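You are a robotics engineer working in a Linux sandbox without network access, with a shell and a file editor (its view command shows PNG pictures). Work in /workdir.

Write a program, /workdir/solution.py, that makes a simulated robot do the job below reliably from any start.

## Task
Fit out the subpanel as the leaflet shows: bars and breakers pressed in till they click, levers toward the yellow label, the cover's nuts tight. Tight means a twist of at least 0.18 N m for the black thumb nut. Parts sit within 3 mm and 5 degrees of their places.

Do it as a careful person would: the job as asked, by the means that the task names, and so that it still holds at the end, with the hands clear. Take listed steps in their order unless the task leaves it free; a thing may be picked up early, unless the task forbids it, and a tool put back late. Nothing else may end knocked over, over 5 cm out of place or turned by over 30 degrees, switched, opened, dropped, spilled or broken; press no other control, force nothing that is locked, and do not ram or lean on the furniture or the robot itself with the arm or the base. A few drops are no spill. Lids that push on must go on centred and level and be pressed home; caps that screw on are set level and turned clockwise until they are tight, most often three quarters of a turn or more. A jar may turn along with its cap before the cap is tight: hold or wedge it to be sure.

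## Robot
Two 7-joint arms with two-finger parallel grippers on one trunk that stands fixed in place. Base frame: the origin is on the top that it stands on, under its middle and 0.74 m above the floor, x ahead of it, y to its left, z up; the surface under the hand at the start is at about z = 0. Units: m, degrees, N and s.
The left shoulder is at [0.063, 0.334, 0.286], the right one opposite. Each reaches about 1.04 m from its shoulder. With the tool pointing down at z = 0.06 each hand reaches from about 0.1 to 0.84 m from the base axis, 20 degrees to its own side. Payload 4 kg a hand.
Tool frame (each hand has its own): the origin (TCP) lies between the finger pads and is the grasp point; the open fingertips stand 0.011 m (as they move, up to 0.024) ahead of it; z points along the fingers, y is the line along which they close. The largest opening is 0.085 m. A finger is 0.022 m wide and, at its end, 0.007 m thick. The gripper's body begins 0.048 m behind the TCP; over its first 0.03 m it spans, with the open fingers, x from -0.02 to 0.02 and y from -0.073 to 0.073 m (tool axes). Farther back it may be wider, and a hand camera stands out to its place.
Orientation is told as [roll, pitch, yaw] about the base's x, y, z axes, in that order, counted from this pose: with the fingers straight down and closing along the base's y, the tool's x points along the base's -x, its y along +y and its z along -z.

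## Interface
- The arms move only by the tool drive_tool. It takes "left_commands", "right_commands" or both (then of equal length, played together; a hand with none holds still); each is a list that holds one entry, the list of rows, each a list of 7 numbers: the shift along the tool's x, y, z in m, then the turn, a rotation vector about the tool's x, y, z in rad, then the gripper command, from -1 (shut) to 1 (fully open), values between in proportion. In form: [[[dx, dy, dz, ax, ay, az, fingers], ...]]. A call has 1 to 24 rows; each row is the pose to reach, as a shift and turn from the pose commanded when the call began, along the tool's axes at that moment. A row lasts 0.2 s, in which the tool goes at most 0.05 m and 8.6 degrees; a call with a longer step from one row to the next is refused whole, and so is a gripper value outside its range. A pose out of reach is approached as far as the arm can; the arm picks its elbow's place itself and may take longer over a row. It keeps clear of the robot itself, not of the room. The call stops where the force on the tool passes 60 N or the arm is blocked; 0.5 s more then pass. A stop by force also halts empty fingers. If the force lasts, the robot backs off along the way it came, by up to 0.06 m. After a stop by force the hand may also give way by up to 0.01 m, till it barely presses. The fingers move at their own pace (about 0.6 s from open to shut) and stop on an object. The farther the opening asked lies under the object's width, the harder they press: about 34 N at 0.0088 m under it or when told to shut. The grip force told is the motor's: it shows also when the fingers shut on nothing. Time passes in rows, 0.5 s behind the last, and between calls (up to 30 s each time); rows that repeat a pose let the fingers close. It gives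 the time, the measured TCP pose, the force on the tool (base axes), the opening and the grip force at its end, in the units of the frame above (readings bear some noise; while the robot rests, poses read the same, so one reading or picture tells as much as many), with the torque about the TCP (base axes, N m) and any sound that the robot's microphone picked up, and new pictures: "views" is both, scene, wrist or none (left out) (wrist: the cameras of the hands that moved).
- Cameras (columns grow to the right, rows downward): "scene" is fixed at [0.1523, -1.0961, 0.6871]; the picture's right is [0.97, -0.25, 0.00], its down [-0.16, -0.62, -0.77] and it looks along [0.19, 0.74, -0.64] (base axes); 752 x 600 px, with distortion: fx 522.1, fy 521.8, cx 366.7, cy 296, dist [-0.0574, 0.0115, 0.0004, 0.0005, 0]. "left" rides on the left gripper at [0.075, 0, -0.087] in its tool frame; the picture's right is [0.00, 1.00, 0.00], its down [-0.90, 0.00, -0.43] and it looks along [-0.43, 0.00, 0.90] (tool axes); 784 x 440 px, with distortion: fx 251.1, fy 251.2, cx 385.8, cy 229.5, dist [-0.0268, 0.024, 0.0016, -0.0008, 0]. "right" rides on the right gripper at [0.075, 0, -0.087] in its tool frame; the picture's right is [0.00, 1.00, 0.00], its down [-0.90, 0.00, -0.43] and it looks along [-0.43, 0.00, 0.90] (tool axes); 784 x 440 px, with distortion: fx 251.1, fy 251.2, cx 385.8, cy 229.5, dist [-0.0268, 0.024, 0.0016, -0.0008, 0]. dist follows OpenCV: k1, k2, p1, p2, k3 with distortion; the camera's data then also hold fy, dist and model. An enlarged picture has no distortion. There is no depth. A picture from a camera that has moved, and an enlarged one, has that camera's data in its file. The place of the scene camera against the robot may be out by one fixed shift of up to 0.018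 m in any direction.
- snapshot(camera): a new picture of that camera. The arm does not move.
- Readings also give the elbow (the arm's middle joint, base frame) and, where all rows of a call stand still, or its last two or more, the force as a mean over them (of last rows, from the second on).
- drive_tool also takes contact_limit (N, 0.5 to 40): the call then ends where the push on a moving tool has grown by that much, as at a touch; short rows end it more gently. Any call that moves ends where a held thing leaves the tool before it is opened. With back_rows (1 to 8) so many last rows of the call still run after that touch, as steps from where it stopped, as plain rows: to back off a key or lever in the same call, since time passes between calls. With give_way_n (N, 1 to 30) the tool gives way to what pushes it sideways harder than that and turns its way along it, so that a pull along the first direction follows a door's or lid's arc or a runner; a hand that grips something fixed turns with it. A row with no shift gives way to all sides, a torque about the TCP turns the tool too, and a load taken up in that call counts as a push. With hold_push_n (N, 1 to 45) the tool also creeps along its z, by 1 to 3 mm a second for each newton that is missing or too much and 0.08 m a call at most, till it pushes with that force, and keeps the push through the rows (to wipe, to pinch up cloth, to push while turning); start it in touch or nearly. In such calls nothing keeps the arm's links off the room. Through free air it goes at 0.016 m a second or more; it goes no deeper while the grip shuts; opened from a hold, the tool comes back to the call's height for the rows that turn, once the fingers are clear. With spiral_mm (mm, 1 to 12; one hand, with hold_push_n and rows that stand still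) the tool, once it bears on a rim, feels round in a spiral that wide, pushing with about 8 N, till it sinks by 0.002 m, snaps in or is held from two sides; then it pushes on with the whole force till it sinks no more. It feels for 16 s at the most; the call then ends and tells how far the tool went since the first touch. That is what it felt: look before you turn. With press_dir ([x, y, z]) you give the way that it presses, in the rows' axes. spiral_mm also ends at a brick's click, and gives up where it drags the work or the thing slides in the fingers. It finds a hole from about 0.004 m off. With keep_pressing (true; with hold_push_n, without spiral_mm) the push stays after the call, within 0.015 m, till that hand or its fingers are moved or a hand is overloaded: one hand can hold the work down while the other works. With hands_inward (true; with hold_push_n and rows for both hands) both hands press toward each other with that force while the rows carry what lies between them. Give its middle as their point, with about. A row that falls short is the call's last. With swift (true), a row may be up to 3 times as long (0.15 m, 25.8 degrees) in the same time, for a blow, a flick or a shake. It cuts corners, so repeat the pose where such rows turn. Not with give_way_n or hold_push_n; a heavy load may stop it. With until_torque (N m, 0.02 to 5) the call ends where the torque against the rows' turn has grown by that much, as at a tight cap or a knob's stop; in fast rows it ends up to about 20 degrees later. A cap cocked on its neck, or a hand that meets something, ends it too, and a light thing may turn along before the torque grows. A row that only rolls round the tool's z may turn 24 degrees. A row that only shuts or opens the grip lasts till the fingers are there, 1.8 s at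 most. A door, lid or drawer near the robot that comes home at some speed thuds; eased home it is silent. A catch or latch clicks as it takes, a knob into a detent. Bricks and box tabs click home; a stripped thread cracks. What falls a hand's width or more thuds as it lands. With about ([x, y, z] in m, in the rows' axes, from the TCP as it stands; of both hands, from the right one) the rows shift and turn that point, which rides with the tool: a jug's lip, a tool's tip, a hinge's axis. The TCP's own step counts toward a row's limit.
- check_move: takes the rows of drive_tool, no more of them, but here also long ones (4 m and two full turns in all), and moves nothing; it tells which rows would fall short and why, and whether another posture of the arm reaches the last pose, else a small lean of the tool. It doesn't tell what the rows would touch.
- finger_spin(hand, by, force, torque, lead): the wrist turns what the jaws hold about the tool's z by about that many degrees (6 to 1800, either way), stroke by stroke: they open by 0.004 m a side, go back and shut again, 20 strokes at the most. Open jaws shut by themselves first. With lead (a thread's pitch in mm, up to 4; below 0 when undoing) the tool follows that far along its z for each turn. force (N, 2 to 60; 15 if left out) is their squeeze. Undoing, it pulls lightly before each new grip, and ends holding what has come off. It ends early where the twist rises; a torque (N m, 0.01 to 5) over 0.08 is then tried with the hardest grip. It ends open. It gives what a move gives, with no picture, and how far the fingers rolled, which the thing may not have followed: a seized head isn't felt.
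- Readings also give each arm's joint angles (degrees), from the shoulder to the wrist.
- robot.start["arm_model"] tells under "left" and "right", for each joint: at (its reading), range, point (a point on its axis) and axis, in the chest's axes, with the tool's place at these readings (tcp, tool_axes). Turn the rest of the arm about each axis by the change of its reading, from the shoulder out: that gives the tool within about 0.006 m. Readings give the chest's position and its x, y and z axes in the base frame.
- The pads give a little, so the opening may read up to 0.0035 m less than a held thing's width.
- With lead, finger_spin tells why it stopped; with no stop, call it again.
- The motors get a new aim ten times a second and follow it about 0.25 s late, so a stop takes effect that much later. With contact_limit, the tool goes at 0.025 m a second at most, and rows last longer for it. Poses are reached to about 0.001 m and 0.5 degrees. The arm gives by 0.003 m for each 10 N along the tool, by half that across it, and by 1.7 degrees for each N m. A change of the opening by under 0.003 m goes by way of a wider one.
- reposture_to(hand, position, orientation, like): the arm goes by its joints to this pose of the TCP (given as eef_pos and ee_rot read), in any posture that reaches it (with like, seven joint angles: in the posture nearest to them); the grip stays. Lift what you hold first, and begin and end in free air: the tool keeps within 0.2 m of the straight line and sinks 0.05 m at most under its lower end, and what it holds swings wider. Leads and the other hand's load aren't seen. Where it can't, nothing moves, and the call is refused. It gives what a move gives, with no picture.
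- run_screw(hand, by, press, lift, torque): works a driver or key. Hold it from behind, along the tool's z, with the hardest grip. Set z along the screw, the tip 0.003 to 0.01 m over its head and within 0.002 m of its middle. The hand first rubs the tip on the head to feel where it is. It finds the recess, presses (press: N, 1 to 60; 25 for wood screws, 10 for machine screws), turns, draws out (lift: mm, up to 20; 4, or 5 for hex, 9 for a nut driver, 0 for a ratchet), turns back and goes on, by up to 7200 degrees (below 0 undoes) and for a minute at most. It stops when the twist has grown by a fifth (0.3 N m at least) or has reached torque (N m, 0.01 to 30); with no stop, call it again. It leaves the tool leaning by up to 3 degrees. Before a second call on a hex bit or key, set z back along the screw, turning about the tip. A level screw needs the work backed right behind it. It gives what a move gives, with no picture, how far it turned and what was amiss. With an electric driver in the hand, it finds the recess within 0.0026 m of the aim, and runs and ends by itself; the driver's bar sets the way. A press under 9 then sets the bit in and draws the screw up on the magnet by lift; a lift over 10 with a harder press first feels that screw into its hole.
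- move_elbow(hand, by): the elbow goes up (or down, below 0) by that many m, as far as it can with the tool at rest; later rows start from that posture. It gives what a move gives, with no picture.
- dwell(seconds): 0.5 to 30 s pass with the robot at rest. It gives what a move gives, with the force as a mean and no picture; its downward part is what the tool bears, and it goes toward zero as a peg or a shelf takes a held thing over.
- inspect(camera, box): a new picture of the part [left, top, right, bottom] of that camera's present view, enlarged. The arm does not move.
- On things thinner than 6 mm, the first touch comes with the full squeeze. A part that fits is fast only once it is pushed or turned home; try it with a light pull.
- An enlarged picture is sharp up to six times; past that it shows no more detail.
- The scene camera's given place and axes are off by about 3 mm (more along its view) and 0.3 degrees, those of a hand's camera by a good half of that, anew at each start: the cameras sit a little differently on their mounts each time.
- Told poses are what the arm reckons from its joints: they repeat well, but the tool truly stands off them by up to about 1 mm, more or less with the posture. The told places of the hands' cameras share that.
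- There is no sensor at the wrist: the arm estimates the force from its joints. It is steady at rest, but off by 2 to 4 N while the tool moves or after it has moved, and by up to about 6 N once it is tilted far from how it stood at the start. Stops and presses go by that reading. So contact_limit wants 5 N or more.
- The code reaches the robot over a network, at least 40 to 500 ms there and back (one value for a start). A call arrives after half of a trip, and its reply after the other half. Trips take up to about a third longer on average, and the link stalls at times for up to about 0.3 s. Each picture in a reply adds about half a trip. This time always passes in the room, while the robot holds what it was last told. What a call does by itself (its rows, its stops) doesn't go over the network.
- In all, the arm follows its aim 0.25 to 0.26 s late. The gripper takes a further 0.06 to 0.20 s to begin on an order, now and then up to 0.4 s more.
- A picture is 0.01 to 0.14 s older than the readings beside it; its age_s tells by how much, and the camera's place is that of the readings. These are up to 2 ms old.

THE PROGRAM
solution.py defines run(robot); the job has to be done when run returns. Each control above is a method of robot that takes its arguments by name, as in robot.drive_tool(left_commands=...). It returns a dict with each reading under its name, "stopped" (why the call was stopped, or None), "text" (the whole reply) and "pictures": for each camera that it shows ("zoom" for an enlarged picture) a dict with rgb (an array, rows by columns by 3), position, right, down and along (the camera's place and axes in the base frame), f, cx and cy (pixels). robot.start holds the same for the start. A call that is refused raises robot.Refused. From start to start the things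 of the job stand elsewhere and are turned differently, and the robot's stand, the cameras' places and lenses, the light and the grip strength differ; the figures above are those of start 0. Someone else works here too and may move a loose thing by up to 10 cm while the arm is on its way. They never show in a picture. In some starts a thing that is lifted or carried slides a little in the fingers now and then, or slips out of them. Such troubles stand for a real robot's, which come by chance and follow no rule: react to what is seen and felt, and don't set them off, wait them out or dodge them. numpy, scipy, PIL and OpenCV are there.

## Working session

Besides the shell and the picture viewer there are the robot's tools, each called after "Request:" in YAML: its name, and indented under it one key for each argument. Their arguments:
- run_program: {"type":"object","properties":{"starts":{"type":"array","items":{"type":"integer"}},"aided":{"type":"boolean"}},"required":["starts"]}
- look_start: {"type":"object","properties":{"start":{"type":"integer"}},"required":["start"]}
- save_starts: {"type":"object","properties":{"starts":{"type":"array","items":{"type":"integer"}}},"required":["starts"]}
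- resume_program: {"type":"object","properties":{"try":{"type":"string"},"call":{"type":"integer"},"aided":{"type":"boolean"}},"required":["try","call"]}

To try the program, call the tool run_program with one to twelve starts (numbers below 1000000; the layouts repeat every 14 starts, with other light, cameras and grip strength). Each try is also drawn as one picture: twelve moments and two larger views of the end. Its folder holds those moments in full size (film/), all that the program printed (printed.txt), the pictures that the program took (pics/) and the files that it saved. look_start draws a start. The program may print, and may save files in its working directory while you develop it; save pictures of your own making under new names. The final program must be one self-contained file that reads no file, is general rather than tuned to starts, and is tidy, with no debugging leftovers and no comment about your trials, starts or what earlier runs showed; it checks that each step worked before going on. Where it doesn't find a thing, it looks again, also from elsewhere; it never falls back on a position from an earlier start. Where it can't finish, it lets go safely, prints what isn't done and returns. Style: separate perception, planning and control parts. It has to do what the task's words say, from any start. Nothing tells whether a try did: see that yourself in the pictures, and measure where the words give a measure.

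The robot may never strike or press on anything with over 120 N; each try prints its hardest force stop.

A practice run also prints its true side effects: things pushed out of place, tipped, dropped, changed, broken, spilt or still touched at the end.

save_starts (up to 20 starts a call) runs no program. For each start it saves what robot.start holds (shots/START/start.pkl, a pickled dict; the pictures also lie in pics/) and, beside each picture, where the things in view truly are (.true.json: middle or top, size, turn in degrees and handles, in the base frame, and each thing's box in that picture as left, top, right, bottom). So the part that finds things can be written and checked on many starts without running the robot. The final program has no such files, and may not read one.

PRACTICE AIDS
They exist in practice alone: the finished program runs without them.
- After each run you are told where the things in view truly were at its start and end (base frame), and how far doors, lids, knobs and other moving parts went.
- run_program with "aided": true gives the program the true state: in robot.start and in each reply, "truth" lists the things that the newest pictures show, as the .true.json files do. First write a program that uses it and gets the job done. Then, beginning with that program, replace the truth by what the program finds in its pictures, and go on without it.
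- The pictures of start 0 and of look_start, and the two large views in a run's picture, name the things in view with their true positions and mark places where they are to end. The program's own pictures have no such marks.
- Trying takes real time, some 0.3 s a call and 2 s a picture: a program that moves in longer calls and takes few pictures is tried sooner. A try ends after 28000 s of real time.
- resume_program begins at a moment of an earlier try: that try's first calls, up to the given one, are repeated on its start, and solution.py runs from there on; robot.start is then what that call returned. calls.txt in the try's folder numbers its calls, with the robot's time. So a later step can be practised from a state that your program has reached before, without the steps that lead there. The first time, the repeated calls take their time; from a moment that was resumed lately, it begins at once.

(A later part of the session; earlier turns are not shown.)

Request:
run_program:
  starts: [72,74,76,77,71,75,78]

```text
start 72: the program ran to its end; ended at 1200 s after 650 calls; force stops 0; side effects: none; picture: runs/029_start72/film.png
truly, at the start (base frame, m): subpanel housing middle [0.347, 0.179, 0.044], turned -170.0 degrees; cable grommet middle [0.16, 0.658, 0.015], turned -124.0 degrees; cable grommet middle [0.341, 0.514, 0.019], turned 43.0 degrees; subpanel cover middle [0.387, -0.262, 0.015], turned 6.0 degrees; green double breaker middle [0.152, 0.417, 0.033], turned 169.0 degrees; red breaker middle [0.342, 0.424, 0.037], turned -177.0 degrees; yellow breaker middle [0.475, 0.464, 0.037], turned -90.0 degrees; blue breaker middle [0.176, 0.541, 0.033], turned 47.0 degrees; red breaker middle [0.246, 0.683, 0.033], turned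 -5.0 degrees; blue breaker middle [0.475, 0.412, 0.037], turned -90.0 degrees; yellow breaker middle [0.456, 0.56, 0.037], turned -121.0 degrees; white neutral bar middle [0.443, -0.014, 0.012], turned 159.0 degrees; green ground bar middle [0.297, 0.49, 0.016], turned -90.0 degrees; black thumb nut middle [0.39, 0.413, 0.015], turned 160.0 degrees; black thumb nut middle [0.395, 0.334, 0.013], turned -16.0 degrees; subpanel leaflet middle [0.674, 0.197, 0.133], turned -86.0 degrees
truly, at the end (base frame, m): subpanel housing middle [0.347, 0.18, 0.044], turned -169.0 degrees; cable grommet middle [0.197, 0.152, 0.056], turned 11.0 degrees; cable grommet middle [0.497, 0.208, 0.056], turned 11.0 degrees; subpanel cover middle [0.348, 0.181, 0.083], turned 11.0 degrees; green double breaker middle [0.422, 0.194, 0.063], turned -169.0 degrees; red breaker middle [0.31, 0.173, 0.063], turned -169.0 degrees; yellow breaker middle [0.36, 0.182, 0.063], turned -169.0 degrees; blue breaker middle [0.285, 0.168, 0.063], turned -170.0 degrees; red breaker middle [0.385, 0.187, 0.063], turned -169.0 degrees; blue breaker middle [0.335, 0.177, 0.063], turned -169.0 degrees; yellow breaker middle [0.26, 0.163, 0.063], turned -169.0 degrees; green ground bar middle [0.335, 0.245, 0.044], turned -169.0 degrees; black thumb nut middle [0.465, 0.277, 0.085], turned 92.0 degrees; black thumb nut middle [0.229, 0.083, 0.086], turned -79.0 degrees; cream breaker tray middle [0.376, 0.49, 0.007], turned -90.0 degrees
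ten on its stud
1091 c577 strokes ('left', 0, -270, 180, 59) 
1093 c579    housing p93 [-0.4 -0.1 -0.0 | -0.0 0.0 -0.1] 0.90 
1093 c579    seat look p93 0.93 
1093 c579    in seat p93 [1.1 -0.0 -5.6 | 0.0 -0.0 0.0] 
thumb nut: it does not tighten on its stud
1102 c584 strokes ('left', 0, -270, 180, 59) 
1103 c586    housing p94 [0.1 0.0 -0.0 | -0.0 0.0 -0.0] 0.91 
1103 c586    seat look p94 0.92 
1103 c586    in seat p94 [1.1 -0.1 -5.4 | 0.0 -0.0 0.0] 
thumb nut: it does not tighten on its stud
1112 c591 strokes ('left', 0, -270, 180, 59) 
1114 c593    housing p95 [0.1 0.2 0.0 | -0.0 0.0 -0.0] 0.91 
1114 c593    seat look p95 0.92 
1114 c593    in seat p95 [1.0 -0.1 -5.5 | 0.0 -0.0 0.0] 
thumb nut: it does not tighten on its stud
1122 c598 strokes ('left', 0, -270, 180, 59) 
1124 c600    housing p96 [0.1 0.0 0.0 | -0.0 0.0 0.0] 0.90 
1124 c600    seat look p96 0.93 
1124 c600    in seat p96 [1.1 -0.1 -5.5 | 0.0 -0.0 0.0] 
thumb nut: it does not tighten on its stud
1131 c604 strokes ('left', 0, -270, 180, 59) 
1132 c606    housing p97 [-0.1 0.1 0.0 | 0.0 -0.0 0.0] 0.90 
1132 c606    seat look p97 0.93 
1132 c606    in seat p97 [1.1 -0.1 -5.5 | 0.0 -0.0 0.0] 
thumb nut: it does not tighten on its stud
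1142 c612 strokes ('left', 0, -270, 180, 59) 
1143 c614    housing p98 [-0.0 -0.5 -0.0 | -0.0 0.0 0.0] 0.92 
1143 c614    seat look p98 0.93 
1143 c614    in seat p98 [1.1 -0.1 -5.5 | 0.0 -0.0 0.0] 
thumb nut: it does not tighten on its stud
1152 c620 strokes ('left', 0, -270, 180, 59) 
1154 c622    housing p99 [-0.1 0.3 0.0 | -0.0 0.0 -0.0] 0.90 
1154 c622    seat look p99 0.93 
1154 c622    in seat p99 [1.1 -0.2 -5.4 | 0.0 -0.0 0.0] 
thumb nut: it does not tighten on its stud
1163 c627 strokes ('left', 0, -270, 180, 59) 
1164 c629    housing p100 [0.0 0.0 0.0 | -0.0 0.0 -0.0] 0.90 
1164 c629    seat look p100 0.93 
1164 c629    in seat p100 [1.1 -0.1 -5.5 | 0.0 -0.0 0.0] 
thumb nut: it does not tighten on its stud
1173 c634 strokes ('left', 0, -270, 180, 59) 
1175 c636    housing p101 [-0.0 0.0 0.0 | -0.0 0.0 0.0] 0.92 
1175 c636    seat look p101 0.93 
1175 c636    in seat p101 [1.0 -0.1 -5.5 | 0.0 -0.0 0.0] 
thumb nut: it does not tighten on its stud
1182 c640 strokes ('left', 0, -270, 180, 59) 
1184 c642    housing p102 [0.1 -0.1 -0.0 | -0.0 0.0 0.0] 0.91 
1184 c642    seat look p102 0.93 
1184 c642    in seat p102 [1.1 -0.2 -5.4 | 0.0 -0.0 0.0] 
thumb nut: it does not tighten on its stud
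Stopped, as the thumb nut could not be fitted. Not done: thumb nut.

start 74: the program ran to its end; ended at 1394 s after 698 calls; force stops 0; side effects: none; picture: runs/029_start74/film.png
truly, at the start (base frame, m): subpanel housing middle [0.297, -0.243, 0.044], turned 178.0 degrees; cable grommet middle [0.088, 0.218, 0.015], turned 24.0 degrees; cable grommet middle [0.219, 0.214, 0.019], turned -42.0 degrees; subpanel cover middle [0.294, -0.594, 0.015], turned 9.0 degrees; green double breaker middle [0.265, 0.335, 0.033], turned -176.0 degrees; red breaker middle [0.348, 0.315, 0.033], turned 72.0 degrees; yellow breaker middle [0.113, -0.047, 0.033], turned 32.0 degrees; blue breaker middle [0.451, 0.082, 0.037], turned 35.0 degrees; red breaker middle [0.3, 0.133, 0.037], turned 29.0 degrees; blue breaker middle [0.116, 0.108, 0.033], turned 172.0 degrees; yellow breaker middle [0.425, 0.217, 0.037], turned -59.0 degrees; white neutral bar middle [0.269, -0.397, 0.012], turned -170.0 degrees; green ground bar middle [0.307, 0.045, 0.016], turned 180.0 degrees; black thumb nut middle [0.178, 0.124, 0.015], turned -86.0 degrees; black thumb nut middle [0.487, -0.021, 0.011], turned -38.0 degrees; brown cover tray middle [0.294, -0.594, 0.007], turned -81.0 degrees
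truly, at the end (base frame, m): subpanel housing middle [0.296, -0.242, 0.044], turned 179.0 degrees; cable grommet middle [0.143, -0.238, 0.056], turned 179.0 degrees; subpanel cover middle [0.297, -0.241, 0.083], turned 179.0 degrees; green double breaker middle [0.372, -0.243, 0.063], turned 179.0 degrees; red breaker middle [0.258, -0.241, 0.063], turned 179.0 degrees; yellow breaker middle [0.207, -0.24, 0.063], turned 179.0 degrees; blue breaker middle [0.284, -0.241, 0.063], turned 178.0 degrees; red breaker middle [0.334, -0.243, 0.063], turned 178.0 degrees; blue breaker middle [0.233, -0.24, 0.063], turned 178.0 degrees; yellow breaker middle [0.309, -0.242, 0.063], turned 178.0 degrees; white neutral bar middle [0.295, -0.308, 0.044], turned 179.0 degrees; green ground bar middle [0.298, -0.176, 0.044], turned 179.0 degrees; black thumb nut middle [0.161, -0.312, 0.085], turned -65.0 degrees; black thumb nut middle [0.432, -0.171, 0.085], turned -96.0 degrees; brown cover tray middle [0.294, -0.594, 0.007], turned -81.0 degrees
ke False 1 [165.0 -315.1 112.4 | 179.8 15.1 -31.0] F[ 1.2 -5.6 -1.6] T[ 0.06 -0.01  0.19] w26.5 g28 
1228 c620    stroke False 1 [164.9 -315.1 112.5 | 180.0 15.2 -31.1] F[ 2.4 -0.5 -0.6] T[-0.19  0.1   0.02] w26.9 g29 
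1236 c623    stroke False 1 [165.0 -315.0 112.6 | 179.9 15.1 -31.0] F[ 3.6 -3.9 -0.8] T[-0.22  0.28  0.13] w26.5 g28 
1244 c626    stroke False 1 [164.6 -314.8 111.9 | 180.0 15.3 -30.8] F[ 1.2 -3.4 -0.7] T[0.18 0.19 0.12] w26.9 g26 
1252 c629    stroke False 1 [164.5 -314.7 112.0 | 179.6 15.2 -31.1] F[ 2.   1.  -1.6] T[-0.44  0.18  0.15] w26.1 g27 
1260 c632    stroke False 1 [164.5 -314.8 111.4 | 180.0 15.1 -31.1] F[ 2.3 -1.1 -1.1] T[-0.08  0.39  0.18] w26.9 g28 
1268 c635    stroke False 1 [165.3 -315.2 110.5 | 179.9 15.0 -30.7] F[ 3.3 -3.8 -2.3] T[0.06 0.06 0.11] w26.1 g26 
1276 c638    stroke False 1 [164.5 -314.5 111.3 | 180.0 15.1 -30.7] F[ 2.8  3.7 -0.8] T[-0.28  0.21  0.14] w26.9 g28 
1284 c641    stroke False 1 [164.6 -314.9 110.8 | 180.0 15.2 -31.0] F[ 4.7  1.  -1.4] T[-0.32  0.23  0.09] w25.7 g26 
1292 c644    stroke False 1 [164.7 -314.6 110.4 | -179.9 15.2 -30.7] F[ 2.   1.7 -0.6] T[-0.14  0.11  0.09] w26.9 g29 
1299 c647    stroke False 1 [164.4 -314.7 110.3 | 180.0 15.3 -30.8] F[ 2.8  2.  -1.1] T[-0.19  0.03  0.19] w26.1 g26 
1307 c650    stroke False 1 [164.2 -314.6 110.2 | 179.9 14.8 -31.1] F[ 3.4  1.2 -1. ] T[0.14 0.18 0.11] w26.9 g28 
1315 c653    stroke False 1 [164.4 -314.9 109.3 | 180.0 14.9 -30.8] F[4.7 2.2 1. ] T[-0.16  0.03  0.03] w25.7 g26 
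1323 c656    stroke False 1 [164.1 -314.6 109.1 | 180.0 15.2 -30.8] F[ 4.3  3.9 -1.4] T[-0.31  0.25  0.09] w26.9 g29 
1332 c662    stroke False 4 [164.2 -314.8 109.5 | -179.9 15.3 -30.7] F[ 3.9  3.3 -0.7] T[-0.26  0.43  0.09] w25.7 g25 
1342 c668    stroke False 4 [164.3 -314.9 108.5 | 180.0 15.1 -31.0] F[ 3.   0.4 -0.7] T[-0.12 -0.01  0.06] w26.9 g28 
1351 c674    stroke False 4 [164.3 -314.8 108.9 | -179.9 15.0 -30.8] F[4.3 0.9 0.8] T[0.33 0.08 0.04] w25.7 g26 
1361 c680    stroke False 4 [164.4 -314.9 108.7 | 180.0 15.2 -30.8] F[ 1.9  4.3 -1. ] T[-0.26  0.1   0.14] w26.9 g29 
1370 c686    stroke True 4 [163.9 -314.5 108.5 | -179.9 15.1 -30.2] F[2.5 4.6 1.3] T[-0.07 -0.06  0.39] w26.5 g27 
1380 c692    stroke True 4 [162.7 -313.9 108.1 | 180.0 15.3 -30.2] F[3.8 5.7 3.5] T[-0.06  0.34  0.43] w26.1 g31 
1385 c695    housing p96 [-1.7 0.5 -0.1 | 0.0 0.0 -0.1] 0.39 
1385 c695    seat look p96 0.90 
1385 c695    in seat p96 [-1.1 0.9 0.6 | 0.0 0.0 -0.0] 
The subpanel is fitted out.

start 76: the program ran to its end; ended at 1335 s after 597 calls; force stops 0; side effects: none; picture: runs/029_start76/film.png
truly, at the start (base frame, m): subpanel housing middle [0.43, 0.174, 0.044], turned -85.0 degrees; cable grommet middle [0.482, 0.674, 0.015], turned -144.0 degrees; cable grommet middle [0.258, 0.075, 0.015], turned -116.0 degrees; subpanel cover middle [0.338, -0.271, 0.015], turned 11.0 degrees; green double breaker middle [0.38, 0.428, 0.037], turned -90.0 degrees; red breaker middle [0.475, 0.568, 0.037], turned -90.0 degrees; yellow breaker middle [0.475, 0.464, 0.037], turned -90.0 degrees; blue breaker middle [0.237, 0.687, 0.033], turned -160.0 degrees; red breaker middle [0.304, 0.455, 0.037], turned 179.0 degrees; blue breaker middle [0.475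, 0.412, 0.037], turned -90.0 degrees; yellow breaker middle [0.419, 0.678, 0.033], turned 180.0 degrees; white neutral bar middle [0.455, -0.056, 0.012], turned 156.0 degrees; green ground bar middle [0.165, 0.371, 0.012], turned 80.0 degrees; black thumb nut middle [0.203, 0.215, 0.011], turned -22.0 degrees; black thumb nut middle [0.23, 0.333, 0.011], turned -176.0 degrees; cream breaker tray middle [0.375, 0.49, 0.007], turned -90.0 degrees
truly, at the end (base frame, m): subpanel housing middle [0.43, 0.174, 0.044], turned -85.0 degrees; cable grommet middle [0.416, 0.326, 0.056], turned 96.0 degrees; subpanel cover middle [0.43, 0.175, 0.083], turned 95.0 degrees; green double breaker middle [0.423, 0.25, 0.063], turned -85.0 degrees; red breaker middle [0.427, 0.212, 0.063], turned -85.0 degrees; yellow breaker middle [0.429, 0.187, 0.063], turned -85.0 degrees; blue breaker middle [0.436, 0.111, 0.063], turned -85.0 degrees; red breaker middle [0.434, 0.136, 0.063], turned -84.0 degrees; blue breaker middle [0.431, 0.161, 0.063], turned -85.0 degrees; yellow breaker middle [0.438, 0.085, 0.063], turned -85.0 degrees; black thumb nut middle [0.516, 0.047, 0.085], turned -75.0 degrees; black thumb nut middle [0.344, 0.301, 0.085], turned 128.0 degrees; cream breaker tray middle [0.375, 0.49, 0.007], turned -90.0 degrees
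k p86 0.93 
1118 c506    in seat p86 [-0.6 0.4 5.0 | -0.0 -0.0 -0.0] 
1132 c513    stroke False 1 [515.8 47.0 113.9 | 179.8 -0.2 -114.8] F[-8.1 -4.  -0.4] T[-0.05 -0.26  0.15] w26.7 g24 
1140 c516    stroke False 1 [515.7 46.7 113.7 | -179.9 -0.4 -114.9] F[-4.9 -6.5 -2. ] T[-0.32  0.33  0.1 ] w26.7 g24 
1149 c519    stroke False 1 [515.8 46.6 113.6 | -180.0 -0.3 -115.0] F[-8.  -5.5 -2.5] T[-0.05 -0.13 -0.04] w26.7 g25 
1158 c522    stroke False 1 [516.0 47.1 112.5 | -179.9 -0.5 -114.8] F[-5.4 -5.2 -3. ] T[-0.37 -0.13  0.17] w26.7 g25 
1168 c525    stroke False 1 [515.7 46.7 112.1 | 180.0 -0.5 -114.8] F[-6.1 -5.7 -1.9] T[-0.28 -0.26  0.15] w26.7 g24 
1177 c528    stroke False 1 [515.8 47.0 111.5 | -179.9 -0.5 -114.9] F[-6.7 -7.  -2.2] T[ 0.   -0.01 -0.21] w26.5 g24 
1186 c531    stroke False 1 [515.9 46.5 110.8 | -179.9 -0.4 -115.0] F[-3.9 -5.8 -2.3] T[-0.03  0.06 -0.05] w26.5 g25 
1195 c534    stroke False 1 [516.1 47.0 110.4 | 179.9 -0.4 -115.0] F[-5.9 -5.5 -1.8] T[-0.39 -0.04  0.1 ] w25.9 g27 
1207 c540    stroke False 4 [515.8 46.8 110.6 | 179.9 -0.4 -114.6] F[-4.9 -4.3  0.3] T[-0.15  0.05 -0.12] w25.7 g22 
1218 c546    stroke False 4 [516.1 47.2 109.6 | 180.0 -0.5 -114.8] F[-4.5 -4.3 -2.1] T[-0.17  0.09  0.03] w25.7 g28 
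1230 c552    stroke False 4 [516.0 46.9 109.2 | -180.0 -0.4 -114.9] F[-5.9 -6.8 -3.4] T[-0.16 -0.02  0.06] w25.7 g23 
1242 c558    stroke False 4 [515.9 46.9 109.1 | -180.0 -0.2 -114.7] F[-4.2 -5.5 -1.5] T[-0.62  0.23  0.11] w25.7 g22 
1253 c564    stroke True 4 [516.8 49.0 110.7 | -179.9 0.0 -113.9] F[-1.8 -1.2 -1.3] T[-0.09 -0.09  0.2 ] w26.5 g24 
1264 c570    stroke True 4 [517.1 49.4 110.7 | -179.8 -0.3 -114.0] F[-2.8 -3.5 -0.3] T[ 0.17 -0.29  0.25] w26.5 g24 
thumb nut: it is not tight yet
1278 c573 strokes ('right', 0, -30, 180, 54) 
1283 c575    housing p87 [-0.5 -0.1 -0.1 | 0.0 0.0 -0.0] 0.76 
1283 c575    seat look p87 0.93 
1283 c575    in seat p87 [-0.7 0.5 -0.9 | 0.0 -0.0 -0.0] 
1300 c585    stroke True 4 [516.9 48.8 110.0 | 179.7 0.2 -114.1] F[-1.6  1.2 -1.3] T[-0.25 -0.29  0.23] w25.9 g23 
1311 c591    stroke True 4 [517.4 49.4 111.4 | 179.6 0.0 -114.1] F[-1.1  1.2 -1.7] T[-0.19 -0.47  0.36] w25.9 g22 
1326 c593      finger_spin  stopped: the twist at the wrist rose to the torque asked for | heard: None | F [-0.3, -0.5, -2.6] z 110.0 w 40.0 0.0
1328 c595    housing p88 [0.3 0.5 -0.0 | 0.0 0.0 -0.0] 0.78 
1328 c595    seat look p88 0.92 
1328 c595    in seat p88 [-0.6 0.4 -1.0 | 0.0 -0.0 -0.0] 
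The subpanel is fitted out.

start 77: the program ran to its end; ended at 1525 s after 671 calls; force stops 0; side effects: none; picture: runs/029_start77/film.png
truly, at the start (base frame, m): subpanel housing middle [0.328, 0.125, 0.044], turned -169.0 degrees; cable grommet middle [0.175, 0.592, 0.015], turned 19.0 degrees; cable grommet middle [0.157, 0.337, 0.015], turned 112.0 degrees; subpanel cover middle [0.323, -0.266, 0.015], turned -7.0 degrees; green double breaker middle [0.142, 0.519, 0.033], turned 76.0 degrees; red breaker middle [0.277, 0.66, 0.033], turned 94.0 degrees; yellow breaker middle [0.288, 0.565, 0.037], turned 117.0 degrees; blue breaker middle [0.406, 0.536, 0.037], turned 5.0 degrees; red breaker middle [0.439, 0.707, 0.033], turned -147.0 degrees; blue breaker middle [0.475, 0.412, 0.037], turned -90.0 degrees; yellow breaker middle [0.466, 0.533, 0.037], turned 162.0 degrees; white neutral bar middle [0.445, -0.092, 0.012], turned -178.0 degrees; green ground bar middle [0.335, 0.461, 0.016], turned -8.0 degrees; black thumb nut middle [0.24, 0.448, 0.016], turned -134.0 degrees; black thumb nut middle [0.137, 0.441, 0.011], turned -26.0 degrees; subpanel leaflet middle [0.659, 0.124, 0.133], turned -82.0 degrees
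truly, at the end (base frame, m): subpanel housing middle [0.328, 0.126, 0.044], turned -169.0 degrees; cable grommet middle [0.478, 0.155, 0.056], turned 10.0 degrees; cable grommet middle [0.177, 0.096, 0.056], turned -169.0 degrees; subpanel cover middle [0.328, 0.126, 0.083], turned 11.0 degrees; green double breaker middle [0.403, 0.14, 0.063], turned -169.0 degrees; red breaker middle [0.291, 0.119, 0.063], turned -169.0 degrees; yellow breaker middle [0.241, 0.109, 0.063], turned -169.0 degrees; blue breaker middle [0.266, 0.114, 0.063], turned -169.0 degrees; red breaker middle [0.365, 0.133, 0.063], turned -169.0 degrees; blue breaker middle [0.315, 0.123, 0.063], turned -169.0 degrees; yellow breaker middle [0.34, 0.128, 0.063], turned -169.0 degrees; green ground bar middle [0.315, 0.191, 0.044], turned 11.0 degrees; black thumb nut middle [0.211, 0.028, 0.085], turned 12.0 degrees; black thumb nut middle [0.445, 0.224, 0.085], turned -60.0 degrees; cream breaker tray middle [0.375, 0.49, 0.007], turned -90.0 degrees
ped: stopped in row 10 (left hand): the force on the tool changed by as muc | heard: None | F [-1.1, 1.3, 1.5] z 114.4 w 26.0 
1342 c597      drive_tool 16 stopped: stopped in row 6 (left hand): the force on the tool changed by as much | heard: None | F [-1.6, 1.0, 2.2] z 114.4 w 25.7 
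1342 c597    press True at [-0.1 -0.3 4.2 | -0.2 -0.1 0.0] 
1345 c599 strokes ('left', 0, -45, 180, 57) 
1353 c601    housing p96 [0.6 0.8 -0.1 | 0.0 -0.0 0.1] 0.74 
1353 c601    seat look p96 0.93 
1353 c601    in seat p96 [-0.5 0.7 5.5 | 0.0 -0.0 -0.0] 
1366 c608    stroke False 1 [210.1 27.1 115.8 | 180.0 0.0 145.4] F[-5.8  5.1  1.2] T[-0.23 -0.19 -0.06] w26.7 g30 
1376 c611    stroke False 1 [210.2 26.9 114.9 | -179.8 -0.2 145.4] F[-8.7  3.   0.3] T[-0.04 -0.17  0.08] w26.7 g31 
1384 c614    stroke False 1 [210.3 27.0 114.6 | -179.9 -0.2 146.0] F[-4.8  5.3 -0.4] T[-0.43 -0.35 -0.04] w26.7 g30 
1392 c617    stroke False 1 [210.2 27.1 114.7 | -179.9 -0.2 145.6] F[-5.4  4.6  0.5] T[-0.19  0.11 -0.1 ] w26.7 g30 
1401 c620    stroke False 1 [210.3 26.9 114.0 | -179.9 -0.1 145.9] F[-5.3  3.9  1. ] T[ 0.06 -0.31 -0.01] w26.7 g30 
1409 c623    stroke False 1 [210.3 27.0 112.8 | -179.9 -0.1 145.6] F[-5.   1.9  1.4] T[-0.14 -0.01 -0.09] w26.7 g30 
1418 c626    stroke False 1 [210.4 26.9 112.5 | -180.0 0.1 145.9] F[-1.1  2.9  0.4] T[ 0.   -0.18 -0.03] w26.7 g31 
1425 c629    stroke False 1 [210.2 27.1 112.7 | -179.9 -0.2 145.5] F[-6.3  2.5 -0.4] T[ 0.19  0.25 -0.11] w26.4 g31 
1437 c635    stroke False 4 [210.0 27.3 112.0 | 180.0 -0.2 145.8] F[-3.9  3.5 -0.8] T[-0.07 -0.15 -0.21] w26.4 g30 
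1448 c641    stroke False 4 [210.0 27.0 111.3 | -180.0 -0.1 145.9] F[-7.   6.   0.5] T[-0.23 -0.23  0.  ] w26.4 g30 
1459 c647    stroke False 4 [210.4 27.2 110.7 | -179.9 -0.2 145.9] F[-1.9  7.4  1.1] T[-0.36 -0.27 -0.03] w26.4 g33 
1471 c653    stroke False 4 [209.5 27.3 110.8 | -180.0 -0.2 146.0] F[-6.1  8.5  0.6] T[-0.21 -0.13 -0.05] w26.0 g33 
1483 c659    stroke True 4 [211.5 26.4 112.6 | -179.9 -0.1 146.7] F[-0.8  4.9  2. ] T[-0.23  0.13  0.25] w26.7 g30 
1494 c665    stroke True 4 [211.7 26.1 112.7 | -179.8 0.0 146.8] F[-2.5  4.4  4.6] T[-0.13 -0.2   0.2 ] w26.7 g30 
1512 c667      finger_spin  stopped: the twist at the wrist rose to the torque asked for | heard: None | F [-2.1, 2.0, 1.1] z 110.5 w 40.0 28.0
1514 c669    housing p97 [-0.9 -1.0 -1.3 | -0.0 -0.0 0.2] 0.74 
1514 c669    seat look p97 0.93 
1514 c669    in seat p97 [0.6 0.3 0.1 | -0.0 -0.0 -0.0] 
The subpanel is fitted out.

start 71: the program ran to its end; ended at 1197 s after 565 calls; force stops 0; side effects: none; picture: runs/029_start71/film.png
truly, at the start (base frame, m): subpanel housing middle [0.363, 0.107, 0.044], turned -7.0 degrees; cable grommet middle [0.378, 0.476, 0.019], turned -155.0 degrees; cable grommet middle [0.474, 0.293, 0.015], turned 34.0 degrees; subpanel cover middle [0.365, -0.26, 0.015], turned -8.0 degrees; green double breaker middle [0.335, 0.294, 0.033], turned -64.0 degrees; red breaker middle [0.361, 0.66, 0.033], turned 175.0 degrees; yellow breaker middle [0.533, 0.293, 0.033], turned -176.0 degrees; blue breaker middle [0.224, 0.308, 0.033], turned -53.0 degrees; red breaker middle [0.467, 0.672, 0.033], turned -89.0 degrees; blue breaker middle [0.498, 0.553, 0.037], turned -97.0 degrees; yellow breaker middle [0.486, 0.511, 0.037], turned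 -89.0 degrees; white neutral bar middle [0.365, -0.26, 0.016], turned -8.0 degrees; green ground bar middle [0.194, 0.583, 0.012], turned -67.0 degrees; black thumb nut middle [0.267, 0.688, 0.011], turned -15.0 degrees; black thumb nut middle [0.536, 0.424, 0.015], turned -47.0 degrees; cream breaker tray middle [0.387, 0.483, 0.007], turned -89.0 degrees
truly, at the end (base frame, m): subpanel housing middle [0.363, 0.108, 0.044], turned -7.0 degrees; cable grommet middle [0.515, 0.09, 0.056], turned 174.0 degrees; cable grommet middle [0.212, 0.126, 0.056], turned -7.0 degrees; subpanel cover middle [0.362, 0.108, 0.083], turned -7.0 degrees; green double breaker middle [0.288, 0.117, 0.063], turned -7.0 degrees; red breaker middle [0.325, 0.112, 0.063], turned -7.0 degrees; yellow breaker middle [0.351, 0.109, 0.063], turned -7.0 degrees; blue breaker middle [0.426, 0.1, 0.063], turned -7.0 degrees; red breaker middle [0.401, 0.103, 0.063], turned -7.0 degrees; blue breaker middle [0.376, 0.106, 0.063], turned -7.0 degrees; yellow breaker middle [0.452, 0.097, 0.063], turned -7.0 degrees; green ground bar middle [0.356, 0.042, 0.044], turned 173.0 degrees; black thumb nut middle [0.505, 0.166, 0.085], turned -92.0 degrees; black thumb nut middle [0.222, 0.05, 0.085], turned -173.0 degrees; cream breaker tray middle [0.387, 0.483, 0.007], turned -89.0 degrees
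 drive_tool 8 stopped: stopped in row 12 (left hand): the force on the tool changed by as muc | heard: None | F [0.9, -1.2, 0.6] z 115.3 w 26.8 
1038 c491      drive_tool 16 stopped: stopped in row 7 (left hand): the force on the tool changed by as much | heard: None | F [0.2, -1.4, 1.1] z 115.3 w 26.8 
1038 c491    press True at [-0.2 -0.2 5.2 | -0.1 -0.2 -0.1] 
1040 c493 strokes ('left', 0, -60, 180, 51) 
1042 c495    housing p83 [0.1 -0.2 0.3 | -0.1 0.0 0.0] 0.81 
1042 c495    seat look p83 0.93 
1042 c495    in seat p83 [-0.3 0.1 5.3 | 0.0 -0.0 -0.0] 
1054 c502    stroke False 1 [506.2 164.5 114.5 | -179.8 -0.3 -66.4] F[ 0.8 -3.9  1. ] T[ 0.19 -0.05 -0.04] w26.8 g27 
1062 c505    stroke False 1 [505.7 166.1 113.8 | -179.9 0.2 -66.6] F[-2.6 -2.2 -0.1] T[0.23 0.03 0.19] w26.8 g27 
1069 c508    stroke False 1 [505.6 166.4 112.9 | -179.9 0.2 -66.6] F[-2.7 -2.3 -0.2] T[0.17 0.   0.06] w26.8 g27 
1077 c511    stroke False 1 [505.5 166.8 112.9 | -179.8 0.1 -66.6] F[-6.  -2.7  1.1] T[ 0.39 -0.09  0.09] w26.8 g27 
1085 c514    stroke False 1 [505.3 167.0 112.1 | -179.8 0.0 -66.6] F[-5.8 -0.1  0.7] T[ 0.24 -0.08  0.04] w26.8 g27 
1093 c517    stroke False 1 [505.3 166.8 111.4 | -179.9 0.1 -66.6] F[-4.7 -2.6  1.2] T[0.4  0.09 0.11] w26.8 g28 
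1101 c520    stroke False 1 [505.3 167.3 111.4 | -179.9 -0.1 -66.4] F[-7.   0.3  1.2] T[ 0.36  0.11 -0.02] w26.8 g27 
1109 c523    stroke False 1 [505.4 166.6 110.4 | -179.7 0.1 -66.6] F[-4.8 -2.1  0.7] T[0.3  0.08 0.06] w26.8 g27 
1119 c529    stroke False 4 [504.9 167.7 109.8 | -179.9 0.1 -66.2] F[-6.   0.1  0.7] T[ 0.37 -0.15  0.06] w26.8 g27 
1129 c535    stroke False 4 [505.1 167.4 109.9 | -179.9 0.0 -66.2] F[-5.8  1.4  0. ] T[0.34 0.09 0.06] w26.8 g27 
1140 c541    stroke False 4 [505.5 167.3 109.2 | 180.0 -0.1 -66.7] F[-7.4  1.5  0.8] T[ 0.22  0.14 -0.02] w26.8 g27 
1151 c547    stroke False 4 [505.6 167.2 108.9 | 179.8 0.1 -66.5] F[-6.9  1.7  0.3] T[0.13 0.17 0.16] w26.8 g27 
1162 c553    stroke True 4 [506.0 165.8 110.6 | -179.9 -0.1 -65.8] F[-2.1  0.8  1.8] T[0.1  0.06 0.39] w26.8 g26 
1172 c559    stroke True 4 [506.2 165.5 110.4 | 179.9 -0.1 -65.6] F[ 0.1 -0.6  2.8] T[0.25 0.44 0.38] w26.8 g27 
1188 c561      finger_spin  stopped: the twist at the wrist rose to the torque asked for | heard: None | F [0.3, -0.4, -0.4] z 109.5 w 40.8 2.0
1190 c563    housing p84 [-0.5 1.0 0.1 | -0.0 0.0 0.2] 0.82 
1190 c563    seat look p84 0.92 
1190 c563    in seat p84 [-0.3 0.4 -0.2 | -0.0 0.0 -0.0] 
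The subpanel is fitted out.

start 75: the program ran to its end; ended at 1277 s after 611 calls; force stops 0; side effects: none; picture: runs/029_start75/film.png
truly, at the start (base frame, m): subpanel housing middle [0.368, 0.219, 0.044], turned -82.0 degrees; cable grommet middle [0.105, 0.418, 0.015], turned 146.0 degrees; subpanel cover middle [0.287, -0.226, 0.015], turned -3.0 degrees; green double breaker middle [0.33, 0.478, 0.037], turned -90.0 degrees; red breaker middle [0.312, 0.543, 0.037], turned 86.0 degrees; yellow breaker middle [0.431, 0.482, 0.037], turned -121.0 degrees; blue breaker middle [0.101, 0.513, 0.033], turned 177.0 degrees; red breaker middle [0.322, 0.724, 0.033], turned 122.0 degrees; blue breaker middle [0.547, 0.49, 0.033], turned 23.0 degrees; yellow breaker middle [0.425, 0.566, 0.037], turned -90.0 degrees; white neutral bar middle [0.183, -0.028, 0.012], turned 14.0 degrees; green ground bar middle [0.247, 0.54, 0.016], turned -90.0 degrees; black thumb nut middle [0.43, 0.611, 0.015], turned -141.0 degrees; black thumb nut middle [0.128, 0.68, 0.011], turned 132.0 degrees; subpanel leaflet middle [0.628, 0.198, 0.133], turned -88.0 degrees; brown cover tray middle [0.287, -0.226, 0.007], turned -93.0 degrees
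truly, at the end (base frame, m): subpanel housing middle [0.367, 0.219, 0.044], turned -81.0 degrees; cable grommet middle [0.344, 0.369, 0.056], turned 99.0 degrees; cable grommet middle [0.391, 0.068, 0.056], turned 99.0 degrees; subpanel cover middle [0.367, 0.219, 0.083], turned 99.0 degrees; green double breaker middle [0.355, 0.294, 0.063], turned -81.0 degrees; red breaker middle [0.373, 0.181, 0.063], turned -81.0 degrees; yellow breaker middle [0.381, 0.131, 0.063], turned -81.0 degrees; blue breaker middle [0.377, 0.156, 0.063], turned -81.0 degrees; red breaker middle [0.361, 0.256, 0.063], turned -81.0 degrees; blue breaker middle [0.369, 0.206, 0.063], turned -81.0 degrees; yellow breaker middle [0.365, 0.231, 0.063], turned -81.0 degrees; green ground bar middle [0.302, 0.208, 0.044], turned -81.0 degrees; black thumb nut middle [0.273, 0.34, 0.085], turned 160.0 degrees; black thumb nut middle [0.461, 0.098, 0.085], turned -135.0 degrees; cream breaker tray middle [0.325, 0.54, 0.007], turned -90.0 degrees
0 c537      drive_tool 8 stopped: stopped in row 12 (left hand): the force on the tool changed by as muc | heard: None | F [1.4, 0.7, 0.6] z 114.7 w 26.4 
1112 c538      drive_tool 16 stopped: stopped in row 7 (left hand): the force on the tool changed by as much | heard: None | F [0.8, 0.4, 0.6] z 114.4 w 26.0 
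1112 c538    press True at [-0.5 0.4 3.7 | -0.1 -0.1 0.1] 
1114 c540 strokes ('left', 0, -90, 180, 51) 
1116 c542    housing p89 [0.0 -0.5 -0.0 | 0.0 -0.0 -0.1] 0.83 
1116 c542    seat look p89 0.93 
1116 c542    in seat p89 [0.5 1.1 5.0 | -0.0 -0.0 0.0] 
1128 c548    stroke False 1 [460.1 96.9 115.5 | -180.0 0.7 -171.8] F[-1.2  1.7 -0.3] T[-0.15 -0.04 -0.06] w26.0 g25 
1136 c551    stroke False 1 [460.5 96.8 114.9 | -180.0 0.8 -171.8] F[ 3.2 -0.4  0.2] T[-0.03  0.14 -0.18] w25.6 g30 
1144 c554    stroke False 1 [460.2 97.2 114.5 | -180.0 0.8 -171.7] F[-0.6 -3.1  1.9] T[ 0.23  0.23 -0.05] w25.6 g25 
1152 c557    stroke False 1 [460.3 96.9 114.2 | -180.0 0.7 -171.6] F[2.1 0.5 2.4] T[-0.14 -0.07 -0.04] w25.6 g25 
1160 c560    stroke False 1 [460.5 97.1 113.3 | 179.9 0.5 -171.7] F[-0.5  1.5  2. ] T[-0.12  0.28 -0.12] w25.6 g30 
1168 c563    stroke False 1 [460.3 97.1 113.0 | -180.0 0.9 -171.5] F[ 2.5 -0.4  0.9] T[ 0.11 -0.13 -0.26] w25.6 g25 
1176 c566    stroke False 1 [460.3 96.9 113.0 | -180.0 0.6 -171.7] F[-1.6  2.4  1.5] T[-0.1   0.14 -0.09] w25.6 g25 
1185 c569    stroke False 1 [460.7 97.1 111.9 | 179.9 0.8 -171.5] F[5.  1.  0.8] T[-0.01  0.12 -0.29] w25.6 g31 
1196 c575    stroke False 4 [460.6 97.1 111.6 | 179.9 1.0 -171.6] F[2.3 3.3 1.2] T[-0.06  0.39  0.07] w25.6 g25 
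1208 c581    stroke False 4 [459.9 97.0 111.3 | 179.9 0.8 -171.4] F[1.8 3.3 0.7] T[-0.09  0.26  0.  ] w25.6 g25 
1218 c587    stroke False 4 [461.1 97.1 110.4 | 179.9 1.1 -171.3] F[3.4 3.5 3.1] T[-0.08  0.17 -0.18] w25.6 g30 
1229 c593    stroke False 4 [460.7 97.5 110.3 | 179.9 0.9 -171.3] F[-1.   2.3  0.9] T[ 0.12 -0.08 -0.03] w25.6 g25 
1240 c599    stroke True 4 [459.5 97.1 111.3 | -179.9 0.3 -170.9] F[-1.3  1.2  3.2] T[0.05 0.12 0.21] w26.0 g26 
1251 c605    stroke True 4 [459.4 97.1 111.6 | 180.0 0.3 -171.3] F[-1.5  0.5  3.7] T[0.29 0.26 0.17] w25.6 g25 
1267 c607      finger_spin  stopped: the twist at the wrist rose to the torque asked for | heard: None | F [0.8, 0.2, 1.4] z 110.8 w 38.8 0.0
1269 c609    housing p90 [-0.2 0.7 -0.1 | 0.0 -0.0 0.1] 0.85 
1269 c609    seat look p90 0.85 
1269 c609    in seat p90 [0.6 1.4 -0.6 | -0.0 0.0 -0.0] 
The subpanel is fitted out.

start 78: the program ran to its end; ended at 1547 s after 681 calls; force stops 0; side effects: none; picture: runs/029_start78/film.png
truly, at the start (base frame, m): subpanel housing middle [0.302, 0.15, 0.044], turned 0.0 degrees; cable grommet middle [0.229, 0.645, 0.015], turned 60.0 degrees; cable grommet middle [0.28, 0.574, 0.019], turned 126.0 degrees; subpanel cover middle [0.368, -0.228, 0.015], turned 10.0 degrees; green double breaker middle [0.397, 0.418, 0.037], turned -87.0 degrees; red breaker middle [0.54, 0.296, 0.033], turned 6.0 degrees; yellow breaker middle [0.49, 0.458, 0.037], turned -87.0 degrees; blue breaker middle [0.391, 0.552, 0.037], turned -87.0 degrees; red breaker middle [0.158, 0.365, 0.033], turned 123.0 degrees; blue breaker middle [0.493, 0.406, 0.037], turned -87.0 degrees; yellow breaker middle [0.491, 0.564, 0.037], turned -48.0 degrees; white neutral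 bar middle [0.226, -0.014, 0.012], turned -149.0 degrees; green ground bar middle [0.396, 0.673, 0.012], turned 153.0 degrees; black thumb nut middle [0.313, 0.504, 0.015], turned -56.0 degrees; black thumb nut middle [0.099, 0.474, 0.011], turned -76.0 degrees; cream breaker tray middle [0.389, 0.48, 0.007], turned -87.0 degrees
truly, at the end (base frame, m): subpanel housing middle [0.302, 0.151, 0.044], turned 1.0 degrees; cable grommet middle [0.456, 0.152, 0.056], turned 0.0 degrees; cable grommet middle [0.149, 0.149, 0.056], turned 0.0 degrees; subpanel cover middle [0.303, 0.15, 0.083], turned 1.0 degrees; green double breaker middle [0.226, 0.15, 0.063], turned 1.0 degrees; red breaker middle [0.264, 0.15, 0.063], turned 1.0 degrees; yellow breaker middle [0.391, 0.152, 0.063], turned 1.0 degrees; blue breaker middle [0.366, 0.151, 0.063], turned 0.0 degrees; red breaker middle [0.34, 0.151, 0.063], turned 0.0 degrees; blue breaker middle [0.315, 0.151, 0.063], turned 1.0 degrees; yellow breaker middle [0.29, 0.15, 0.063], turned 1.0 degrees; white neutral bar middle [0.302, 0.217, 0.044], turned -179.0 degrees; green ground bar middle [0.303, 0.085, 0.044], turned 1.0 degrees; black thumb nut middle [0.169, 0.075, 0.085], turned 167.0 degrees; black thumb nut middle [0.435, 0.226, 0.085], turned -113.0 degrees; cream breaker tray middle [0.389, 0.48, 0.007], turned -87.0 degrees
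in row 8 (left hand): the force on the tool changed by as much | heard: None | F [-0.1, 0.6, 0.8] z 116.0 w 26.7 
1388 c623      drive_tool 16 stopped: stopped in row 7 (left hand): the force on the tool changed by as much | heard: None | F [0.4, 0.7, 1.2] z 116.0 w 26.7 
1388 c623    press True at [0.8 0.8 6.1 | 0.1 -0.2 -0.3] 
1391 c625 strokes ('left', 0, -150, 180, 51) 
1393 c627    housing p106 [-0.1 0.1 -0.7 | 0.0 0.1 -0.1] 0.82 
1393 c627    seat look p106 0.92 
1393 c627    in seat p106 [0.6 1.1 7.9 | -0.0 0.0 -0.0] 
1405 c633    stroke False 1 [433.6 224.4 117.2 | 179.9 -0.4 -149.9] F[-7.3 -3.   1.4] T[ 0.14  0.22 -0.07] w26.7 g36 
1413 c636    stroke False 1 [433.8 224.4 116.3 | -179.9 -0.4 -149.8] F[-9.7 -0.1 -0.1] T[-0.1   0.17 -0.17] w26.7 g36 
1422 c639    stroke False 1 [434.1 225.1 115.8 | 180.0 -0.5 -150.1] F[-7.1  0.1  1.4] T[ 0.06  0.14 -0.08] w26.7 g35 
1430 c642    stroke False 1 [434.2 224.7 115.8 | -180.0 -0.5 -149.9] F[-7.   0.7 -0.3] T[-0.03  0.13 -0.18] w26.7 g36 
1439 c645    stroke False 1 [434.0 225.0 115.4 | -180.0 -0.4 -149.9] F[-8.4  1.9  0.3] T[-0.06  0.25 -0.14] w26.7 g36 
1448 c648    stroke False 1 [434.5 225.4 115.0 | -180.0 -0.3 -149.8] F[-5.7  0.5  0.3] T[ 0.06  0.24 -0.05] w26.7 g35 
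1456 c651    stroke False 1 [434.3 225.2 113.9 | 179.9 -0.3 -149.8] F[-9.4  1.2  0.6] T[-0.12  0.26 -0.07] w26.7 g36 
1465 c654    stroke False 1 [434.4 225.4 113.3 | 179.9 -0.6 -150.1] F[-9.5  0.4  1.1] T[-0.06  0.23 -0.09] w26.7 g36 
1474 c657    stroke False 1 [434.8 225.7 113.1 | 179.8 -0.3 -149.9] F[-9.3  2.3  0. ] T[ 0.13  0.06 -0.1 ] w26.7 g36 
1482 c660    stroke False 1 [434.5 225.6 113.0 | 179.8 -0.3 -149.7] F[-6.2  3.4 -0.6] T[-0.04 -0.07 -0.12] w26.7 g36 
1490 c663    stroke False 1 [434.7 225.6 112.2 | 179.9 -0.4 -150.0] F[-7.2  1.9  0. ] T[-0.01  0.33  0.03] w26.5 g35 
1499 c666    stroke False 1 [434.9 225.6 111.7 | 179.8 -0.2 -149.6] F[-7.3  2.5  1.7] T[0.22 0.25 0.11] w26.5 g35 
1508 c669    stroke True 1 [436.7 226.8 113.1 | 179.8 -0.2 -149.2] F[-5.4  2.3  4.3] T[0.16 0.14 0.22] w25.7 g34 
1520 c675    stroke True 4 [435.8 226.1 113.4 | 179.9 -0.2 -149.4] F[-5.   3.1  0.3] T[0.11 0.04 0.15] w25.7 g32 
1537 c677      finger_spin  stopped: the twist at the wrist rose to the torque asked for | heard: None | F [-0.8, 1.5, -0.4] z 110.1 w 38.9 0.0
1539 c679    housing p107 [0.3 0.7 -0.6 | 0.0 0.2 0.2] 0.87 
1539 c679    seat look p107 0.89 
1539 c679    in seat p107 [0.7 1.2 2.9 | -0.0 0.0 -0.0] 
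The subpanel is fitted out.
```

```bash
cd /workdir; grep -v "^        " runs/029_start72/printed.txt | awk '/== thumb nut/{n++} n>=3' | grep -v "stroke False" | cut -c1-190 | head -60
```

```text
1038 c545 == thumb nut ('left', '[302.0 -13.5 0.0 | 0.0 0.0 30.0]', 'seat', 'hold 0 cost 12') (2.3s)
1046 c549    resting p88 [301.0 -13.3 -3.6 | -0.0 0.0 19.2] d [-0.7 0.6 -3.6 | -0.0 0.0 -10.8] 0.84 
1053 c552    resting p89 [300.9 -14.9 -8.9 | -0.0 -0.0 24.8] d [-0.9 -1.3 -5.2 | -0.0 -0.0 -5.4] 0.89 
1064 c558    picked w 26.4 (26.0) off [0.6 0.0 -0.5 | 0.0 0.0 0.0] 
1066 c561    held p90 [0.1 0.0 -0.1 | -0.0 0.0 0.0] 0.76 
1066 c561    housing p90 [0.6 -1.0 -1.0 | 0.0 -0.0 1.0] 0.71 
1070 c564    held p91 [0.1 -0.0 -0.1 | 0.0 0.0 -0.0] 0.73 
1070 c564    housing p91 [-0.6 0.7 -1.2 | 0.0 -0.0 -0.4] 0.77 
1075 c566      drive_tool 8 stopped: stopped in row 12 (left hand): the force on the tool changed by as muc | heard: None | F [1.8, 0.3, 0.8] z 112.5 w 26.4 
1077 c567    press True at [-0.5 0.4 -5.5 | -0.0 0.1 -0.1] 
1080 c569 strokes ('left', 0, -270, 180, 58) 
1082 c571    housing p92 [-0.5 -0.7 -0.1 | -0.0 0.0 -0.4] 0.92 
1082 c571    seat look p92 0.92 
1082 c571    in seat p92 [1.1 -0.2 -5.5 | 0.0 -0.0 0.0] 
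thumb nut: it does not tighten on its stud
1091 c577 strokes ('left', 0, -270, 180, 59) 
1093 c579    housing p93 [-0.4 -0.1 -0.0 | -0.0 0.0 -0.1] 0.90 
1093 c579    seat look p93 0.93 
1093 c579    in seat p93 [1.1 -0.0 -5.6 | 0.0 -0.0 0.0] 
thumb nut: it does not tighten on its stud
1102 c584 strokes ('left', 0, -270, 180, 59) 
1103 c586    housing p94 [0.1 0.0 -0.0 | -0.0 0.0 -0.0] 0.91 
1103 c586    seat look p94 0.92 
1103 c586    in seat p94 [1.1 -0.1 -5.4 | 0.0 -0.0 0.0] 
thumb nut: it does not tighten on its stud
1112 c591 strokes ('left', 0, -270, 180, 59) 
1114 c593    housing p95 [0.1 0.2 0.0 | -0.0 0.0 -0.0] 0.91 
1114 c593    seat look p95 0.92 
1114 c593    in seat p95 [1.0 -0.1 -5.5 | 0.0 -0.0 0.0] 
thumb nut: it does not tighten on its stud
1122 c598 strokes ('left', 0, -270, 180, 59) 
1124 c600    housing p96 [0.1 0.0 0.0 | -0.0 0.0 0.0] 0.90 
1124 c600    seat look p96 0.93 
1124 c600    in seat p96 [1.1 -0.1 -5.5 | 0.0 -0.0 0.0] 
thumb nut: it does not tighten on its stud
1131 c604 strokes ('left', 0, -270, 180, 59) 
1132 c606    housing p97 [-0.1 0.1 0.0 | 0.0 -0.0 0.0] 0.90 
1132 c606    seat look p97 0.93 
1132 c606    in seat p97 [1.1 -0.1 -5.5 | 0.0 -0.0 0.0] 
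thumb nut: it does not tighten on its stud
1142 c612 strokes ('left', 0, -270, 180, 59) 
1143 c614    housing p98 [-0.0 -0.5 -0.0 | -0.0 0.0 0.0] 0.92 
1143 c614    seat look p98 0.93 
1143 c614    in seat p98 [1.1 -0.1 -5.5 | 0.0 -0.0 0.0] 
thumb nut: it does not tighten on its stud
1152 c620 strokes ('left', 0, -270, 180, 59) 
1154 c622    housing p99 [-0.1 0.3 0.0 | -0.0 0.0 -0.0] 0.90 
1154 c622    seat look p99 0.93 
1154 c622    in seat p99 [1.1 -0.2 -5.4 | 0.0 -0.0 0.0] 
thumb nut: it does not tighten on its stud
1163 c627 strokes ('left', 0, -270, 180, 59) 
1164 c629    housing p100 [0.0 0.0 0.0 | -0.0 0.0 -0.0] 0.90 
1164 c629    seat look p100 0.93 
1164 c629    in seat p100 [1.1 -0.1 -5.5 | 0.0 -0.0 0.0] 
thumb nut: it does not tighten on its stud
1173 c634 strokes ('left', 0, -270, 180, 59) 
1175 c636    housing p101 [-0.0 0.0 0.0 | -0.0 0.0 0.0] 0.92 
1175 c636    seat look p101 0.93 
1175 c636    in seat p101 [1.0 -0.1 -5.5 | 0.0 -0.0 0.0] 
thumb nut: it does not tighten on its stud
```

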